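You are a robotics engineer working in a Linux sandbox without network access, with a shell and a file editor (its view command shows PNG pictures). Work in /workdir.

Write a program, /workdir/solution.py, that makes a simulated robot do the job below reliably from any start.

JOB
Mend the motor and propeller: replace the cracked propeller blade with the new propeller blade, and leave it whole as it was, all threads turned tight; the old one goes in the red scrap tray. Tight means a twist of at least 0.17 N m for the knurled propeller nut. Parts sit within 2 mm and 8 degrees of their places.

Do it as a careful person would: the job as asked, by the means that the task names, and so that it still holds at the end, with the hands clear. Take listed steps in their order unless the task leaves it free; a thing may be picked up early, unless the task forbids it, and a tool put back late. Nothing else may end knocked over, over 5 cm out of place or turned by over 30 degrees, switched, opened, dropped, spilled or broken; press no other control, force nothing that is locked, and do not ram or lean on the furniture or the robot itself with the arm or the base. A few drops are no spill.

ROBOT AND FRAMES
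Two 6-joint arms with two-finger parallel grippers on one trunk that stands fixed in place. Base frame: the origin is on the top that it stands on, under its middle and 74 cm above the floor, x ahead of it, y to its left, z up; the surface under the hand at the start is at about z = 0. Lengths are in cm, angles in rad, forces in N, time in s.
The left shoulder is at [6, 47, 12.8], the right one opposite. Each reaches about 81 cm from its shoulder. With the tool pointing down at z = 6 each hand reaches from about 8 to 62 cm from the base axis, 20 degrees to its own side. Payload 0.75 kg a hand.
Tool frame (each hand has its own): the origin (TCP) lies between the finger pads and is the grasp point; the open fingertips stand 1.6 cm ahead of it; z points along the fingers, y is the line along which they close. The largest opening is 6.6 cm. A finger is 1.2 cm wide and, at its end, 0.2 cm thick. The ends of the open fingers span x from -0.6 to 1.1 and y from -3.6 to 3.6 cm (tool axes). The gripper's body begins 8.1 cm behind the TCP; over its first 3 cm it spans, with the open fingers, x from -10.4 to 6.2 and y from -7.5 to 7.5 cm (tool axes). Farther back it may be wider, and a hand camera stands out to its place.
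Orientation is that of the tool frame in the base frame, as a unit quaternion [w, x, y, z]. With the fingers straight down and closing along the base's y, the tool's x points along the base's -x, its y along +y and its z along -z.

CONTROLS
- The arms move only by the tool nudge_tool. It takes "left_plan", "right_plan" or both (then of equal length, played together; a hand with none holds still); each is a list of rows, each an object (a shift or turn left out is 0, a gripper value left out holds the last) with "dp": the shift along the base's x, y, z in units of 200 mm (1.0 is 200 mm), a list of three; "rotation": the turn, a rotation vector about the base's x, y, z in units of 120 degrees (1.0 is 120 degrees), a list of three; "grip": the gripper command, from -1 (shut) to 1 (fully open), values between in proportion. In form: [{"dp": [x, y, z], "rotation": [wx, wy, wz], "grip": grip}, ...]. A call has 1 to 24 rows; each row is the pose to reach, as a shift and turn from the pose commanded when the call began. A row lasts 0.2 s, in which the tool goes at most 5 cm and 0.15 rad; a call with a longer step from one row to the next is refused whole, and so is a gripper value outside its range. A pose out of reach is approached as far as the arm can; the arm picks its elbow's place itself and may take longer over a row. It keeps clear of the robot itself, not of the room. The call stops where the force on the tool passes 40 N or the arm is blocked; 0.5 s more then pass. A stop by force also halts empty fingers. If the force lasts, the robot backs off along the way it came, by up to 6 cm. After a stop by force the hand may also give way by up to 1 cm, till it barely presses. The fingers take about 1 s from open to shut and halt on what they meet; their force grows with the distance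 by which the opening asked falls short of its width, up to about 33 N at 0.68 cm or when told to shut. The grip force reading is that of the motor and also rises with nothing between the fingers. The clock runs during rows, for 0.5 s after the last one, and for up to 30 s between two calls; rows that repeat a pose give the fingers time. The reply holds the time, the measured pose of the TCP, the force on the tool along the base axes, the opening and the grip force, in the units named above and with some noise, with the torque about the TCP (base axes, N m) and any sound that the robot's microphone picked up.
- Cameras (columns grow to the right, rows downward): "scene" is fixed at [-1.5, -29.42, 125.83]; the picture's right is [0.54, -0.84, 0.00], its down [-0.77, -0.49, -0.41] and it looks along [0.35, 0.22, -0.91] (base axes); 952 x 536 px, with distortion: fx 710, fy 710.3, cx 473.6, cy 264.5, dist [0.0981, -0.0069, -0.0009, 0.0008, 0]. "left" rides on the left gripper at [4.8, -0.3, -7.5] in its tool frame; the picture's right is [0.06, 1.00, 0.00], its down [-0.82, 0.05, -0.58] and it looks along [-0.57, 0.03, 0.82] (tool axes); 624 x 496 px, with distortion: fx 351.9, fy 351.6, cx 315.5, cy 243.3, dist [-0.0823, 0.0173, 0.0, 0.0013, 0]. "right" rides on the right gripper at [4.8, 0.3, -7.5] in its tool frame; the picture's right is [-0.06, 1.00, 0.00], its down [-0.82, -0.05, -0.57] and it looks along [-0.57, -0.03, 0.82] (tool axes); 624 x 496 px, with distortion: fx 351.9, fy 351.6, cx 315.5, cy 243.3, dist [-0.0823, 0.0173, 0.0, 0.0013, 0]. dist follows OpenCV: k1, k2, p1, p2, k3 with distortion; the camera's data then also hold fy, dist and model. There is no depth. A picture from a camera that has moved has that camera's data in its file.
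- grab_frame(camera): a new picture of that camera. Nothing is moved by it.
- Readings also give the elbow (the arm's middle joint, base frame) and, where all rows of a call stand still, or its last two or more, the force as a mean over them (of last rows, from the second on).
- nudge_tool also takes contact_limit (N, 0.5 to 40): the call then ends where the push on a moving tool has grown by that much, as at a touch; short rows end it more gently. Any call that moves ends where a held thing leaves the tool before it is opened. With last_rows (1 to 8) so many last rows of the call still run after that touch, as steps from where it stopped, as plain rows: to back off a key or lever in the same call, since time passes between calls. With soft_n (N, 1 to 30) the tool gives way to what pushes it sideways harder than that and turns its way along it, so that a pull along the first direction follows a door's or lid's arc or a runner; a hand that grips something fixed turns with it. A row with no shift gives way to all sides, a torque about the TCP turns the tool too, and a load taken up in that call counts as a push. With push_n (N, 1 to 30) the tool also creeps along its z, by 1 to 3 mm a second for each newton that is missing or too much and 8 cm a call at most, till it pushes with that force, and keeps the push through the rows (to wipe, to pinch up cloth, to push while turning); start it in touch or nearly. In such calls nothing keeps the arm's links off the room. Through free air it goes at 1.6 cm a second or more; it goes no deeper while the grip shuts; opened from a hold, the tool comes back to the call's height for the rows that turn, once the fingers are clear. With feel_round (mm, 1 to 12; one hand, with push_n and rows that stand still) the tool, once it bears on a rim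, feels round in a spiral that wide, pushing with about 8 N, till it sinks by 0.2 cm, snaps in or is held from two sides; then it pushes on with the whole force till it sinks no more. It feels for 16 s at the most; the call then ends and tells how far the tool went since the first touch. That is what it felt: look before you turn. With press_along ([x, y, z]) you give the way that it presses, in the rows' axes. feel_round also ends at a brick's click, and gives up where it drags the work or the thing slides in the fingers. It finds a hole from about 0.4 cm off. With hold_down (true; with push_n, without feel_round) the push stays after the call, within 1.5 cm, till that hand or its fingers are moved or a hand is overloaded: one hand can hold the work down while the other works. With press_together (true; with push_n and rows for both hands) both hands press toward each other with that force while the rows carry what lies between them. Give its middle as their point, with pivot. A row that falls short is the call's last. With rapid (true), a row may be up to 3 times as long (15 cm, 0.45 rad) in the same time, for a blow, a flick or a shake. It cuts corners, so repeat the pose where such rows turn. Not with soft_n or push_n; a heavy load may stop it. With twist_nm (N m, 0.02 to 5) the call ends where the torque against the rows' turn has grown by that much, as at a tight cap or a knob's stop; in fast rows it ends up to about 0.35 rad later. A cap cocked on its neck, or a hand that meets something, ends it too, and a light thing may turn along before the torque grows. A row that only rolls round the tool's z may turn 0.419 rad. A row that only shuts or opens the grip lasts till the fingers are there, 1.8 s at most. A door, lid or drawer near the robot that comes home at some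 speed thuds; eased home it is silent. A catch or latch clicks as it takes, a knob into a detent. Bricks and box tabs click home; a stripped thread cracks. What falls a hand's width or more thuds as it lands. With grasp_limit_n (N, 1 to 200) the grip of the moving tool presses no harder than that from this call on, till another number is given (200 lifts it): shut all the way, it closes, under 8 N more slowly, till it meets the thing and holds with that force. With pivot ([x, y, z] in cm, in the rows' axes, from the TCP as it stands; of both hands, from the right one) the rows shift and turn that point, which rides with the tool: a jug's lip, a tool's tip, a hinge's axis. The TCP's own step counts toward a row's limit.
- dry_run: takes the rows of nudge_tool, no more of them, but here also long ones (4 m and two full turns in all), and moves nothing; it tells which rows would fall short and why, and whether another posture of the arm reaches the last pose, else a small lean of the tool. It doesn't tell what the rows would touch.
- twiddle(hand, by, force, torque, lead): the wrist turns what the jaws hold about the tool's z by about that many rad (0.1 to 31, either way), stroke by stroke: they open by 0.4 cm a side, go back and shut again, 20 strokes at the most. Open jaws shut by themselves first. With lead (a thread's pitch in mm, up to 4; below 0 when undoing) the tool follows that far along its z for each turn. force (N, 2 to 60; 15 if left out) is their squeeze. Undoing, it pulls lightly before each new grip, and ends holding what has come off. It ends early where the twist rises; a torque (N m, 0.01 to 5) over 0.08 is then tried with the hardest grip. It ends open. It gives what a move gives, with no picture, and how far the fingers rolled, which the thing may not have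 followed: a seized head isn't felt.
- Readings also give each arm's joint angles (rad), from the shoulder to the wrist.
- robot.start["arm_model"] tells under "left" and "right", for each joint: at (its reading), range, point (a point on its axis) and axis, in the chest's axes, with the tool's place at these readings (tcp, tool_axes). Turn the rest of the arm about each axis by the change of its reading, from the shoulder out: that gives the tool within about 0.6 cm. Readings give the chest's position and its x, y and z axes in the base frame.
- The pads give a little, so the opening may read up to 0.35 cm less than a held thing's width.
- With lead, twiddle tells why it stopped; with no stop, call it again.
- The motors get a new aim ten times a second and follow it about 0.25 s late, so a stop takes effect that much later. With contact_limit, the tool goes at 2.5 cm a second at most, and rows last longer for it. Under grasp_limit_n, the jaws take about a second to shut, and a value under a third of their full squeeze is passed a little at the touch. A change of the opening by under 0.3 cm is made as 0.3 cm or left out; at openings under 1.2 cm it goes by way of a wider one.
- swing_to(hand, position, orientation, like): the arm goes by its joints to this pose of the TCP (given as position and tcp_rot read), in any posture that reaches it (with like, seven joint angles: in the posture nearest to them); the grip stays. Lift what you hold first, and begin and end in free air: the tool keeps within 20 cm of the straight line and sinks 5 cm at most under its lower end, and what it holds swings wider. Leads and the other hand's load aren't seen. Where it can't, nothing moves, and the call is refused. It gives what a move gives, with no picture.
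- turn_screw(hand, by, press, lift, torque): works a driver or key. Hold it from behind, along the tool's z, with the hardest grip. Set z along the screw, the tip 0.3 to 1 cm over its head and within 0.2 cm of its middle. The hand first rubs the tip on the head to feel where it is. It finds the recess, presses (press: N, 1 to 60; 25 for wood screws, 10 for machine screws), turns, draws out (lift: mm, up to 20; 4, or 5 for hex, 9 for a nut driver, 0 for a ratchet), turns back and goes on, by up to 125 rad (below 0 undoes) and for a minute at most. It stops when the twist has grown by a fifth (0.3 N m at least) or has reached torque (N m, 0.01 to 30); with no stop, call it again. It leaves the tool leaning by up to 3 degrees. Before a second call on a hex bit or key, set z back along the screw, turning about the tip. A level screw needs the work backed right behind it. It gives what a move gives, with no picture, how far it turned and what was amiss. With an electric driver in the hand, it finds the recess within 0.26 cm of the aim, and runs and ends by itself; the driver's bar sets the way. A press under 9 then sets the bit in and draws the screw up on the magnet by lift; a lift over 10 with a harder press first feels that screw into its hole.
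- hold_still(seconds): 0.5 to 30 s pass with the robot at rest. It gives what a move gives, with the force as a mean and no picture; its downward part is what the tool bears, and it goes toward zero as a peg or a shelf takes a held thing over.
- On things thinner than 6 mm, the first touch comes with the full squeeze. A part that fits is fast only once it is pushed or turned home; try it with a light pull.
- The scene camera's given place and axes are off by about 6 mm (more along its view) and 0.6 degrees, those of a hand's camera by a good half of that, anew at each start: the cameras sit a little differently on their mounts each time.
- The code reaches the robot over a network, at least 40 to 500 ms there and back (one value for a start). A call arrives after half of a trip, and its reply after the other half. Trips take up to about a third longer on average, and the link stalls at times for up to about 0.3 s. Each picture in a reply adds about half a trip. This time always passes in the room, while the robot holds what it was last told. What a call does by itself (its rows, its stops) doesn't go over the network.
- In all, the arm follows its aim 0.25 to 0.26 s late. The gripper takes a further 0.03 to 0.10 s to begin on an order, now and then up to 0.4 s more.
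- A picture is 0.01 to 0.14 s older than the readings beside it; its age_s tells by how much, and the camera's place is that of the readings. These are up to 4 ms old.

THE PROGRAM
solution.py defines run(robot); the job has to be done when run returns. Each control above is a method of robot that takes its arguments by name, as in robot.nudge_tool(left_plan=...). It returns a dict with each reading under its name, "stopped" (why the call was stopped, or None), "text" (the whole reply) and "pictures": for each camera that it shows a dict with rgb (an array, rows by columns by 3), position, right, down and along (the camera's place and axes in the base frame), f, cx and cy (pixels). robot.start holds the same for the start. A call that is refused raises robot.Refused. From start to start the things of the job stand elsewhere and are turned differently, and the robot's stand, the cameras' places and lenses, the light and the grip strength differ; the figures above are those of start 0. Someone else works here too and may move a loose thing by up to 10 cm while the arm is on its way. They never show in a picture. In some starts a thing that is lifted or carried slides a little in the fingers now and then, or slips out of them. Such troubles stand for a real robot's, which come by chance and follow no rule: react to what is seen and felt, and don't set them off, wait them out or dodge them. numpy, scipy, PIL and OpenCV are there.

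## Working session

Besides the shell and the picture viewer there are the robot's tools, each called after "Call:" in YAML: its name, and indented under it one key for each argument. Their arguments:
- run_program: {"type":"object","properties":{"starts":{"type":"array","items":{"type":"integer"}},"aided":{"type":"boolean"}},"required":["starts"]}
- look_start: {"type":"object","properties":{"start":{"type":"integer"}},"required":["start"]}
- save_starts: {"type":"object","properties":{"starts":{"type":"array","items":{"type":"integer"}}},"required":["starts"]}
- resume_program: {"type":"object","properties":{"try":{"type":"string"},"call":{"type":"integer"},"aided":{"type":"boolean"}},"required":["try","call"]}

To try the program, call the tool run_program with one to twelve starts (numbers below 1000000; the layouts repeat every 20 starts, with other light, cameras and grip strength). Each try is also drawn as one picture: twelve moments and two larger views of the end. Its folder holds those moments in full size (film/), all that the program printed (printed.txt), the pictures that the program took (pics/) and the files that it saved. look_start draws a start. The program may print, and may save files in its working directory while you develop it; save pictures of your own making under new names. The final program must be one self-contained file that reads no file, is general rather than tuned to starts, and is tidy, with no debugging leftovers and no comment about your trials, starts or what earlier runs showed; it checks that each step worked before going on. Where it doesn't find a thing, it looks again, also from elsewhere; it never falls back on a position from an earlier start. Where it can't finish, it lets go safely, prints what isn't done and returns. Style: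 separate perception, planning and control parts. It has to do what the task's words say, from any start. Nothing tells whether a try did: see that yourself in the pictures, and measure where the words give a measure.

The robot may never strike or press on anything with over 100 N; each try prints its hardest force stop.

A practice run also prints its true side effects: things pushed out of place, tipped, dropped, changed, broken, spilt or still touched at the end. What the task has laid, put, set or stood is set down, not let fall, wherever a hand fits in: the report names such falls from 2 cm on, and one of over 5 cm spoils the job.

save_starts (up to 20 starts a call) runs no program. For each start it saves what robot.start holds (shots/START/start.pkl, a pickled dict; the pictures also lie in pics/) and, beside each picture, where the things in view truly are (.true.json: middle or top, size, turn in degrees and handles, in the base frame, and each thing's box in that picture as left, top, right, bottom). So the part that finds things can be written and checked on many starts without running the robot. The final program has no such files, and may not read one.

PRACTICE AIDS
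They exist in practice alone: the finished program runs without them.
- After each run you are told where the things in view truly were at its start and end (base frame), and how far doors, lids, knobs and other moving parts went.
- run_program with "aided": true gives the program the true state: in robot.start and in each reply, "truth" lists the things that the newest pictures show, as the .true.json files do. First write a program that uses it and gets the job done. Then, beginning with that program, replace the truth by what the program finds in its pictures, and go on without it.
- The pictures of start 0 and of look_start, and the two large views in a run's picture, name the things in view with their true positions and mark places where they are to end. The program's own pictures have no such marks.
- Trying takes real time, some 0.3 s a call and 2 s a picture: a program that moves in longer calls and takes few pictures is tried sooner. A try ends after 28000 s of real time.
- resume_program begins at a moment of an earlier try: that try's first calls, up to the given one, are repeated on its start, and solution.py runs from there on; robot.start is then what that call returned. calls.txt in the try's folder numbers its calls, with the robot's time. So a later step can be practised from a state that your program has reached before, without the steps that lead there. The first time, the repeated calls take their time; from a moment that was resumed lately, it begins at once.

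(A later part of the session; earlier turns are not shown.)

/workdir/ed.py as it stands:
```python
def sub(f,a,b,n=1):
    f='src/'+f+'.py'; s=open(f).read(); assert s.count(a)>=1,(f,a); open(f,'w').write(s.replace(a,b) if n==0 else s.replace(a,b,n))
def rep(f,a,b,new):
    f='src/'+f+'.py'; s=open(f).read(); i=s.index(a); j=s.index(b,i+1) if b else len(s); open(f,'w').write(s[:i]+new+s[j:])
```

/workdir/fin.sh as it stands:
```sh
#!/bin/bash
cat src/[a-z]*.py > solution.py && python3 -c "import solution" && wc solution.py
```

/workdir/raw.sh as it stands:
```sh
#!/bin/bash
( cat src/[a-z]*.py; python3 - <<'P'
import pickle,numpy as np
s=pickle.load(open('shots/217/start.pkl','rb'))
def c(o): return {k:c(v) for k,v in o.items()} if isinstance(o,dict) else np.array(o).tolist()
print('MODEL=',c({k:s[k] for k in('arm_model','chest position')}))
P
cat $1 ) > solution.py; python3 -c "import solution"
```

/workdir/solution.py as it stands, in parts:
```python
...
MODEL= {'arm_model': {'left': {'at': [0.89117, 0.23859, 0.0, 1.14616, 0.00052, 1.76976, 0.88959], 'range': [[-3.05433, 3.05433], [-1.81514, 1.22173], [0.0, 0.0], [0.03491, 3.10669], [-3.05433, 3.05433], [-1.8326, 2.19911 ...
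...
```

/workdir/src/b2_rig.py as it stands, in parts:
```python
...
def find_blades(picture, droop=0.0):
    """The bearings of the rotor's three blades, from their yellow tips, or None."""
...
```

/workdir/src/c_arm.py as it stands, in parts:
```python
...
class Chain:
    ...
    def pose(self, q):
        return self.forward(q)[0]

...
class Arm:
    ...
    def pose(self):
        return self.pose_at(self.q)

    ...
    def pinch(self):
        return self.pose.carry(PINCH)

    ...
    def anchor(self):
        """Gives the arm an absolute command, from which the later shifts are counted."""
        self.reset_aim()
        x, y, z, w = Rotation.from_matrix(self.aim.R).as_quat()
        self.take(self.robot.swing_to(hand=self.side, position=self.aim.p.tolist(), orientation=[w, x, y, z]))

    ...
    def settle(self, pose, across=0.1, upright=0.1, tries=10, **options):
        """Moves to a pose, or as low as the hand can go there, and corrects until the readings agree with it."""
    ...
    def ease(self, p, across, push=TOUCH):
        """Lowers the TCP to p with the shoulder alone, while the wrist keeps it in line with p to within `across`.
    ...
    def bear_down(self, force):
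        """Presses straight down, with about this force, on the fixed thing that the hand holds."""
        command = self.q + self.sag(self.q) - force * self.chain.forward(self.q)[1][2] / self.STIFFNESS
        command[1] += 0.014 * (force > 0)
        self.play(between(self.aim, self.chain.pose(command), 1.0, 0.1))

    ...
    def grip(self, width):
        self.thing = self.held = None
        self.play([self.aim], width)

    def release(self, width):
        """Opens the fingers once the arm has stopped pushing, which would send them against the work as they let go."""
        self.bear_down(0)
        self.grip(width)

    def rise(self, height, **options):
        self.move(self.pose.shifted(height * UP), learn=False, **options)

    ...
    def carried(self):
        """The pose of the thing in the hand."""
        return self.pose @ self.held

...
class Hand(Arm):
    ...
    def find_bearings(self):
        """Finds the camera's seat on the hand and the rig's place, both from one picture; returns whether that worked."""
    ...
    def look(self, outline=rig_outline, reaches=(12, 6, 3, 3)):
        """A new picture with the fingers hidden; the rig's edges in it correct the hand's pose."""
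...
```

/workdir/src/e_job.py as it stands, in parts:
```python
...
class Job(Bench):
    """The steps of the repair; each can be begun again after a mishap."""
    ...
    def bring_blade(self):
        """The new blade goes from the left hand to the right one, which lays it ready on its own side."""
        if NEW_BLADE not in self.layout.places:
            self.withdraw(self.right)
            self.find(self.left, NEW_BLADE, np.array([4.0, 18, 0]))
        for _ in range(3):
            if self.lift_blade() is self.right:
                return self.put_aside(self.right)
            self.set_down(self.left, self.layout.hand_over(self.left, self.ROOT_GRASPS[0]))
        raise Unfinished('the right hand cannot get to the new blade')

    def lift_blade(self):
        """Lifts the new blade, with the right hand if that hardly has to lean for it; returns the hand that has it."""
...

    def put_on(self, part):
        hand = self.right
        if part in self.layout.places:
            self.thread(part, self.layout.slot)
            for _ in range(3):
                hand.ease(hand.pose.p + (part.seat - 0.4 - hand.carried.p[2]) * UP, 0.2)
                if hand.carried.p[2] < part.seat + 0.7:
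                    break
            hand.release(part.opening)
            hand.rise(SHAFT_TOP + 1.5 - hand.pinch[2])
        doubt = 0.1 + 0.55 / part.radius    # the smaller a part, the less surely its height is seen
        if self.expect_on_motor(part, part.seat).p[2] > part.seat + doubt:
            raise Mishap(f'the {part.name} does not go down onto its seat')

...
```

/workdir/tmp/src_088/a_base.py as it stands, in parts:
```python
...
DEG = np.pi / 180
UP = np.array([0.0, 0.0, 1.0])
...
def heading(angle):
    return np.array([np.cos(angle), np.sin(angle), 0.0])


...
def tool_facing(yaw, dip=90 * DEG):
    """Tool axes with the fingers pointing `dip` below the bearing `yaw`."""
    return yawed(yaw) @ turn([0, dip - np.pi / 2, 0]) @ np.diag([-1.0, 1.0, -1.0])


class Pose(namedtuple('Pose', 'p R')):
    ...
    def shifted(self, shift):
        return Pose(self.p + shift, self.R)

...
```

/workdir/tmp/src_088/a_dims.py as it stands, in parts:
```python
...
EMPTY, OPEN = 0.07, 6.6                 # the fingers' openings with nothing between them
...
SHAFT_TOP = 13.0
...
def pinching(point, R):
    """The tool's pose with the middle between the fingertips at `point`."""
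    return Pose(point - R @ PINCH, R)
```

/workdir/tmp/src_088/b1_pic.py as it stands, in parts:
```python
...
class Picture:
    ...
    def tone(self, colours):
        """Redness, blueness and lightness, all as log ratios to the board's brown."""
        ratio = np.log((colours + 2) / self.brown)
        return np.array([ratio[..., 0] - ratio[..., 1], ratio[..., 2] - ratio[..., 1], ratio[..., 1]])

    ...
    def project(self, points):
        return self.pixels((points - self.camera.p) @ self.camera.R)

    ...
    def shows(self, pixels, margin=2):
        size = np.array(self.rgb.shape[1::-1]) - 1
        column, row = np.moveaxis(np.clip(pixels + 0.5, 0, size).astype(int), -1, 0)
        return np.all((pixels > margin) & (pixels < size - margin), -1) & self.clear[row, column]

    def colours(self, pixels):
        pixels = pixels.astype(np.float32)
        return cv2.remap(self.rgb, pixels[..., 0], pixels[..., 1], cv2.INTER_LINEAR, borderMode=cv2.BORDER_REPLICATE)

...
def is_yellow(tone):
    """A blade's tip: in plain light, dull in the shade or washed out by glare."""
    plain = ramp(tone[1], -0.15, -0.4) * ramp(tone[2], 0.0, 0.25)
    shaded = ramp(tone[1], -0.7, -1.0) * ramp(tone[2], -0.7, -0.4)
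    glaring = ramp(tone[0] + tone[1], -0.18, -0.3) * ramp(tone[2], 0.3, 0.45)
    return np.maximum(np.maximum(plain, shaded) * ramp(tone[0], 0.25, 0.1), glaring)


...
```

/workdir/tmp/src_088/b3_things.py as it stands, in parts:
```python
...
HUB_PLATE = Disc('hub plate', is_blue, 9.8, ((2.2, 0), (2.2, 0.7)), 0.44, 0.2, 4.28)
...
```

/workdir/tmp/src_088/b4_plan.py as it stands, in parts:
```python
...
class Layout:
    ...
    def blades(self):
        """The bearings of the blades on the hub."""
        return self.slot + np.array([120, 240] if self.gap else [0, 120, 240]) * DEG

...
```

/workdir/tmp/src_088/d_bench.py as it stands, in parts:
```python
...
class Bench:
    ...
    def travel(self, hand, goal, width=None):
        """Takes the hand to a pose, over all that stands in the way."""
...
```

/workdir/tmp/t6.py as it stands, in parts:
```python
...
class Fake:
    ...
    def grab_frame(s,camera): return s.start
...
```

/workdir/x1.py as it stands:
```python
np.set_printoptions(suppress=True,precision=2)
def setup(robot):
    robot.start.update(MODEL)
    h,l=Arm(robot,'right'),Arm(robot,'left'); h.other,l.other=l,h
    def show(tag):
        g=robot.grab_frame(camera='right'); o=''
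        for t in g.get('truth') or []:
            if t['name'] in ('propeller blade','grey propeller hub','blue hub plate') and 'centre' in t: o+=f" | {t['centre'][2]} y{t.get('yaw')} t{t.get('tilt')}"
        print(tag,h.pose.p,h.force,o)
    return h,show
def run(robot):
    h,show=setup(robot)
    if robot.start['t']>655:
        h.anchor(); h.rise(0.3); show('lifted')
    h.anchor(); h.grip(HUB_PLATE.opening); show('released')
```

Call:
resume_program:
  try: "088_start217"
  call: 431
  aided: true

```text
start 217: the program ran to its end; ended at 653 s after 3 calls; force stops 0; side effects: none; picture: runs/100_start217/film.png
truly, at the start (base frame, cm): black cross mount middle [33.0, -1.5, 4.8], turned -90.0 degrees; red motor bell middle [33.0, -1.5, 8.8], turned -90.0 degrees; silver drive collar middle [33.0, -1.5, 8.2], turned -90.0 degrees; grey propeller hub middle [33.0, -1.5, 9.2], turned 180.0 degrees; propeller blade middle [41.5, 16.4, 1.5], turned -90.0 degrees; propeller blade middle [36.1, -6.8, 9.3], turned -60.0 degrees; propeller blade middle [36.1, 3.8, 9.3], turned 60.0 degrees; blue hub plate middle [33.0, -1.5, 10.1], turned -90.0 degrees; white spinner back plate middle [33.0, -1.5, 10.9], turned -90.0 degrees; orange spinner middle [33.0, -1.5, 13.3], turned -90.0 degrees; cracked propeller blade middle [26.9, -1.5, 9.3], turned -180.0 degrees; red scrap tray top [45.5, -20.5, 1.6], turned 90.0 degrees; motor stand middle [33.0, -1.5, 3.0], turned -90.0 degrees; red scrap tray middle [45.5, -20.5, 2.3], turned -90.0 degrees; motor building board middle [37.0, -1.5, 0.6], turned -90.0 degrees; blue club t-shirt middle [30.0, -48.2, 5.3], its own corners (two of the hem, then the upper outer ends) [[42.1, -46.1, 5.5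], [41.7, -52.6, 5.0], [33.0, -55.3, 5.1], [33.5, -41.0, 5.3]], the middle of its top edge [42.6, -48.2, 4.9], 27% lying open
truly, at the end (base frame, cm): black cross mount middle [32.9, -1.4, 4.8], turned -90.0 degrees; red motor bell middle [32.9, -1.3, 8.8], turned 37.0 degrees; silver drive collar middle [33.0, -1.3, 8.2], turned 41.0 degrees; grey propeller hub middle [33.0, -1.3, 9.2], turned -49.0 degrees; propeller blade middle [37.1, -5.9, 9.1], turned -48.0 degrees; propeller blade middle [34.8, 4.6, 9.1], turned 74.0 degrees; propeller blade middle [27.0, -2.4, 9.1], turned -170.0 degrees; blue hub plate middle [32.9, -1.3, 10.2], turned 38.0 degrees; white spinner back plate middle [31.8, -20.4, 1.7], turned 39.0 degrees; brass washer middle [31.1, -27.3, 1.5], turned 37.0 degrees; knurled propeller nut middle [25.5, -19.9, 1.8], turned 103.0 degrees; orange spinner middle [23.7, -25.6, 3.7], turned 33.0 degrees; cracked propeller blade middle [44.8, -20.9, 1.9], turned 99.0 degrees; red scrap tray top [45.5, -20.4, 1.6], turned 90.0 degrees; motor stand middle [33.0, -1.4, 3.0], turned -90.0 degrees; motor building board middle [37.0, -1.4, 0.6], turned -90.0 degrees
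released [33.45 -1.94 12.62] [-1.  -1.6 -1.8]  | 9.2 y-49.0 t0 | 9.1 y-48.0 t4 | 9.1 y74.0 t4 | 9.1 y-170.0 t4 | 10.2 y38.0 t0
```

```bash
cd /workdir && python3 - <<'E'
s=open('x1.py').read()
s=s[:s.index('def run')]+'''def run(robot):
    h,show=setup(robot)
    h.anchor(); home=h.pose.shifted(-0.17*UP); h.grip(HUB_PLATE.opening)
    for k,(target,lift) in enumerate(((0.35,1),(0.1,1),(-0.15,1),(-0.4,1),(-0.4,1),(-0.4,0),(-0.4,0),(-0.4,0),(-0.4,0))):
        h.settle(home,across=0.1,upright=0.1); h.grip(0)
        up=h.pose.shifted(2.9*UP); base=h.pose.p
        h.settle(up,across=0.12,upright=0.2)
        free=h.ease(base+target*UP,0.2)
        if not free and lift: h.rise(0.3)
        z=h.pose.p[2]-base[2]
        if lift: h.bear_down(0)
        h.grip(HUB_PLATE.opening); show(f'{k} {target} {lift} {free} {z:.2f}')
'''
open('x1.py','w').write(s)
E
./raw.sh x1.py
```

```text
(no output)
```

Call:
resume_program:
  try: "088_start217"
  call: 433
  aided: true

```text
start 217: the program ran to its end; ended at 902 s after 202 calls; force stops 0; side effects: motor bell is still touched; prop hub is still touched; prop blade is still touched; prop blade does not stay where it was left; picture: runs/101_start217/film.png
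truly, at the start (base frame, cm): black cross mount middle [33.0, -1.5, 4.8], turned -90.0 degrees; red motor bell middle [33.0, -1.5, 8.8], turned -90.0 degrees; silver drive collar middle [33.0, -1.5, 8.2], turned -90.0 degrees; grey propeller hub middle [33.0, -1.5, 9.2], turned 180.0 degrees; propeller blade middle [41.5, 16.4, 1.5], turned -90.0 degrees; propeller blade middle [36.1, -6.8, 9.3], turned -60.0 degrees; propeller blade middle [36.1, 3.8, 9.3], turned 60.0 degrees; blue hub plate middle [33.0, -1.5, 10.1], turned -90.0 degrees; white spinner back plate middle [33.0, -1.5, 10.9], turned -90.0 degrees; orange spinner middle [33.0, -1.5, 13.3], turned -90.0 degrees; cracked propeller blade middle [26.9, -1.5, 9.3], turned -180.0 degrees; red scrap tray top [45.5, -20.5, 1.6], turned 90.0 degrees; motor stand middle [33.0, -1.5, 3.0], turned -90.0 degrees; red scrap tray middle [45.5, -20.5, 2.3], turned -90.0 degrees; motor building board middle [37.0, -1.5, 0.6], turned -90.0 degrees; blue club t-shirt middle [30.0, -48.2, 5.3], its own corners (two of the hem, then the upper outer ends) [[42.1, -46.1, 5.5], [41.7, -52.6, 5.0], [33.0, -55.3, 5.1], [33.5, -41.0, 5.3]], the middle of its top edge [42.6, -48.2, 4.9], 27% lying open
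truly, at the end (base frame, cm): black cross mount middle [33.0, -1.3, 5.2], turned -90.0 degrees; copper wound stator middle [33.2, -1.1, 6.1], turned -92.0 degrees; red motor bell middle [34.0, -0.2, 9.1], turned 7.0 degrees; silver drive collar middle [33.8, -0.4, 8.6], turned 9.0 degrees; grey propeller hub middle [34.2, -0.1, 9.5], turned -80.0 degrees; propeller blade middle [35.3, -5.9, 10.9], turned -79.0 degrees; propeller blade middle [38.7, 3.3, 7.0], turned 37.0 degrees; propeller blade middle [28.7, 2.5, 10.2], turned 156.0 degrees; blue hub plate middle [26.7, -5.7, 2.6], turned 70.0 degrees; white spinner back plate middle [31.7, -20.4, 1.7], turned 39.0 degrees; brass washer middle [31.1, -27.3, 1.5], turned 37.0 degrees; knurled propeller nut middle [25.4, -19.9, 1.8], turned 103.0 degrees; orange spinner middle [23.6, -25.6, 3.7], turned 33.0 degrees; cracked propeller blade middle [44.8, -20.9, 1.9], turned 99.0 degrees; red scrap tray top [45.5, -20.5, 1.6], turned 90.0 degrees; motor stand middle [32.9, -1.4, 3.0], turned -90.0 degrees
0 0.35 1 True 0.28 [33.47 -1.78 12.26] [ 1.2  1.2 -0.1]  | 9.2 y-49.0 t0 | 9.1 y-48.0 t4 | 9.1 y74.0 t4 | 9.1 y-170.0 t4 | 10.2 y38.0 t1
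1 0.1 1 True -0.13 [33.51 -1.85 12.15] [ 1.7  1.4 -0.3]  | 9.2 y-49.0 t0 | 9.1 y-48.0 t4 | 9.1 y72.0 t4 | 9.1 y-171.0 t4 | 10.2 y37.0 t0
2 -0.15 1 False 0.12 [33.45 -1.88 12.42] [1.6 1.1 0.2]  | 9.2 y-49.0 t0 | 9.1 y-48.0 t4 | 9.2 y72.0 t3 | 9.1 y-172.0 t4 | 10.2 y37.0 t1
3 -0.4 1 False 0.28 [33.41 -1.96 12.35] [-0.3 -0.8 -1.4]  | 9.2 y-49.0 t0 | 9.1 y-47.0 t4 | 9.1 y73.0 t4 | 9.1 y-171.0 t4 | 10.2 y36.0 t1
4 -0.4 1 False 0.49 [33.46 -1.87 12.63] [2.8 4.  0.4]  | 9.2 y-49.0 t0 | 9.1 y-48.0 t4 | 9.2 y73.0 t4 | 9.1 y-171.0 t4 | 10.2 y34.0 t0
5 -0.4 0 False 1.51 [33.89 -1.74 13.52] [1.2 1.1 3.8]  | 10.4 y-80.0 t15 | 11.6 y-78.0 t13 | 8.8 y38.0 t19 | 10.4 y158.0 t15 | 11.4 y-3.0 t15
6 -0.4 0 False 2.97 [32.86 -1.77 14.49] [-3.5 -3.7  0.3]  | 9.2 y-77.0 t0 | 9.0 y-79.0 t6 | 9.0 y44.0 t5 | 9.0 y165.0 t5 | 2.6 y70.0 t32
7 -0.4 0 False 0.03 [33.66 -1.96 11.72] [ -8.  -11.   -1.9]  | 9.3 y-84.0 t5 | 9.5 y-82.0 t4 | 8.6 y38.0 t9 | 9.4 y153.0 t5 | 2.6 y70.0 t32
8 -0.4 0 False 0.03 [33.   -1.94 12.03] [-4.1 -5.9 10.1]  | 9.5 y-80.0 t24 | 10.9 y-79.0 t21 | 7.1 y37.0 t26 | 10.2 y156.0 t23 | 2.6 y70.0 t32
```

```bash
cd /workdir && python3 - <<'E'
exec(open('ed.py').read())
sub('e_job','''            for _ in range(3):
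                hand.ease(hand.pose.p + (part.seat - 0.4 - hand.carried.p[2]) * UP, 0.2)
                if hand.carried.p[2] < part.seat + 0.7:
                    break
            hand.release(part.opening)
            hand.rise(SHAFT_TOP + 1.5 - hand.pinch[2])
''','''            self.slide_down(part)
''')
sub('e_job','''    def put_on(self, part):
        hand = self.right
''','''    def slide_down(self, part):
        """Lets a threaded part go just short of its seat: pressed on, it tilts the hub, whose recoil unhooks the blades."""
        hand = self.right
        for _ in range(3):
            free = hand.ease(hand.pose.p + (part.seat + 0.35 - hand.carried.p[2]) * UP, 0.2)
            if hand.carried.p[2] < part.seat + 0.7:
                break
        if not free:
            hand.rise(0.3)
        hand.release(part.opening)
        hand.rise(SHAFT_TOP + 1.5 - hand.pinch[2])

    def put_on(self, part):
''')
s=open('x1.py').read()
s=s[:s.index('def run')]+'''def run(robot):
    robot.start.update(MODEL)
    robot.start['pictures']={s:robot.grab_frame(camera=s)['pictures'][s] for s in ('left','right')}
    J=Job(robot); h=J.right; h.errors[6:8]=33,-1.5; J.left.errors[6:8]=33,-1.5
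    h.anchor(); h.grip(HUB_PLATE.opening); h.rise(4.5); J.layout.motor_top=13.1; J.layout.slot=-50*DEG
    for k,yaw in enumerate(J.WORK_YAW+np.array([0,0])*DEG):
        J.travel(h,pinching(20.5*UP-3*heading(yaw),tool_facing(yaw)),width=OPEN)
        if k==0: print(h.find_bearings()); continue
        picture=h.look(rig_outline,(50,35,25,12,6,3,3)); print(picture.agreeing)
        for droop in (0,0.3,0.6,0.9):
            fan=np.array([heading(a) for a in np.arange(360)*DEG])
            pixels=picture.project(np.linspace(10.6,11.2,5)[:,None,None]*fan+(9.4-droop)*UP)
            y=(is_yellow(picture.tone(picture.colours(pixels)))*picture.shows(pixels)).mean(0)
            one=np.convolve(np.tile(y,3),np.hanning(9),'same')[360:720].reshape(3,120)
            print(k,droop,one.max(1),one.sum(0).max(),find_blades(picture,droop))
'''
open('x1.py','w').write(s)
E
./raw.sh x1.py
```

```text
(no output)
```

Call:
resume_program:
  try: "088_start217"
  call: 433

```text
start 217: the program ran to its end; ended at 664 s after 9 calls; force stops 0; side effects: none; picture: runs/102_start217/film.png
truly, at the start (base frame, cm): black cross mount middle [33.0, -1.5, 4.8], turned -90.0 degrees; red motor bell middle [33.0, -1.5, 8.8], turned -90.0 degrees; silver drive collar middle [33.0, -1.5, 8.2], turned -90.0 degrees; grey propeller hub middle [33.0, -1.5, 9.2], turned 180.0 degrees; propeller blade middle [41.5, 16.4, 1.5], turned -90.0 degrees; propeller blade middle [36.1, -6.8, 9.3], turned -60.0 degrees; propeller blade middle [36.1, 3.8, 9.3], turned 60.0 degrees; blue hub plate middle [33.0, -1.5, 10.1], turned -90.0 degrees; white spinner back plate middle [33.0, -1.5, 10.9], turned -90.0 degrees; orange spinner middle [33.0, -1.5, 13.3], turned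 -90.0 degrees; cracked propeller blade middle [26.9, -1.5, 9.3], turned -180.0 degrees; red scrap tray top [45.5, -20.5, 1.6], turned 90.0 degrees; motor stand middle [33.0, -1.5, 3.0], turned -90.0 degrees; red scrap tray middle [45.5, -20.5, 2.3], turned -90.0 degrees; motor building board middle [37.0, -1.5, 0.6], turned -90.0 degrees; blue club t-shirt middle [30.0, -48.2, 5.3], its own corners (two of the hem, then the upper outer ends) [[42.1, -46.1, 5.5], [41.7, -52.6, 5.0], [33.0, -55.3, 5.1], [33.5, -41.0, 5.3]], the middle of its top edge [42.6, -48.2, 4.9], 27% lying open
truly, at the end (base frame, cm): black cross mount middle [32.9, -1.4, 4.8], turned -90.0 degrees; red motor bell middle [32.9, -1.3, 8.8], turned 37.0 degrees; silver drive collar middle [32.9, -1.3, 8.2], turned 41.0 degrees; grey propeller hub middle [33.0, -1.3, 9.2], turned -49.0 degrees; propeller blade middle [37.0, -5.9, 9.0], turned -49.0 degrees; propeller blade middle [34.8, 4.6, 9.1], turned 74.0 degrees; propeller blade middle [27.0, -2.4, 9.1], turned -170.0 degrees; blue hub plate middle [32.9, -1.3, 10.3], turned 38.0 degrees; white spinner back plate middle [31.8, -20.4, 1.7], turned 39.0 degrees; brass washer middle [31.1, -27.3, 1.5], turned 37.0 degrees; knurled propeller nut middle [25.5, -19.9, 1.8], turned 103.0 degrees; orange spinner middle [23.7, -25.6, 3.7], turned 33.0 degrees; cracked propeller blade middle [44.8, -20.9, 1.9], turned 99.0 degrees; red scrap tray top [45.5, -20.4, 1.6], turned 90.0 degrees; motor stand middle [33.0, -1.4, 3.0], turned -90.0 degrees; motor building board middle [37.0, -1.4, 0.6], turned -90.0 degrees
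False
[0.97 0.7 ]
1 0 [0.   3.57 0.17] 3.6220250273212744 [1.24 3.33 5.43]
1 0.3 [0.   3.66 0.17] 3.7750302278117593 [1.22 3.32 5.41]
1 0.6 [0.   3.84 0.24] 4.065109068457849 [1.22 3.32 5.41]
1 0.9 [0.   3.91 0.22] 4.129492664245269 [1.22 3.32 5.41]
```

```bash
cd /workdir && ./fin.sh && cp solution.py tmp/solution_103.py && rm -rf tmp/src_103 && cp -r src tmp/src_103 && diff tmp/solution_088.py solution.py
```

```text
 2045 11364 98913 solution.py
465c465
< def find_blades(picture):
---
> def find_blades(picture, droop=0.0):
468c468
<     pixels = picture.project(np.linspace(10.6, 11.2, 5)[:, None, None] * fan + 9.4 * UP)
---
>     pixels = picture.project(np.linspace(10.6, 11.2, 5)[:, None, None] * fan + (9.4 - droop) * UP)
1171a1172,1176
>     def release(self, width):
>         """Opens the fingers once the arm has stopped pushing, which would send them against the work as they let go."""
>         self.bear_down(0)
>         self.grip(width)
> 
1419c1424
<                 ('put on the hub plate', lambda: self.put_on(HUB_PLATE)),
---
>                 ('put on the hub plate', self.cover_blades),
1617,1618c1622
<         hand.bear_down(0)
<         hand.grip(5.8)
---
>         hand.release(5.8)
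1640,1641c1644
<         hand.bear_down(0)
<         hand.grip(min(hand.width + 1.5, OPEN))
---
>         hand.release(min(hand.width + 1.5, OPEN))
1855,1856c1858
<                 hand.bear_down(0)       # a finger that leans on the root would cock it on the pin
<                 hand.grip(1.6)
---
>                 hand.release(1.6)
1900c1902,1903
<     def put_on(self, part):
---
>     def slide_down(self, part):
>         """Lets a threaded part go just short of its seat: pressed on, it tilts the hub, whose recoil unhooks the blades."""
1901a1905,1914
>         for _ in range(3):
>             free = hand.ease(hand.pose.p + (part.seat + 0.35 - hand.carried.p[2]) * UP, 0.2)
>             if hand.carried.p[2] < part.seat + 0.7:
>                 break
>         if not free:
>             hand.rise(0.3)
>         hand.release(part.opening)
>         hand.rise(SHAFT_TOP + 1.5 - hand.pinch[2])
> 
>     def put_on(self, part):
1904,1909c1917
<             for _ in range(3):
<                 hand.ease(hand.pose.p + (part.seat - 0.4 - hand.carried.p[2]) * UP, 0.2)
<                 if hand.carried.p[2] < part.seat + 0.7:
<                     break
<             hand.grip(part.opening)
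<             hand.rise(SHAFT_TOP + 1.5 - hand.pinch[2])
---
>             self.slide_down(part)
1913a1922,1926
>     def cover_blades(self):
>         """Puts on the hub plate and sees that the blades, which droop till the nut is tight, have stayed under it."""
>         self.put_on(HUB_PLATE)
>         self.look_down(lambda picture: find_blades(picture, droop=0.6), rig_outline)
> 
1987,1988c2000
<         hand.bear_down(0)
<         hand.grip(OPEN)
---
>         hand.release(OPEN)
```

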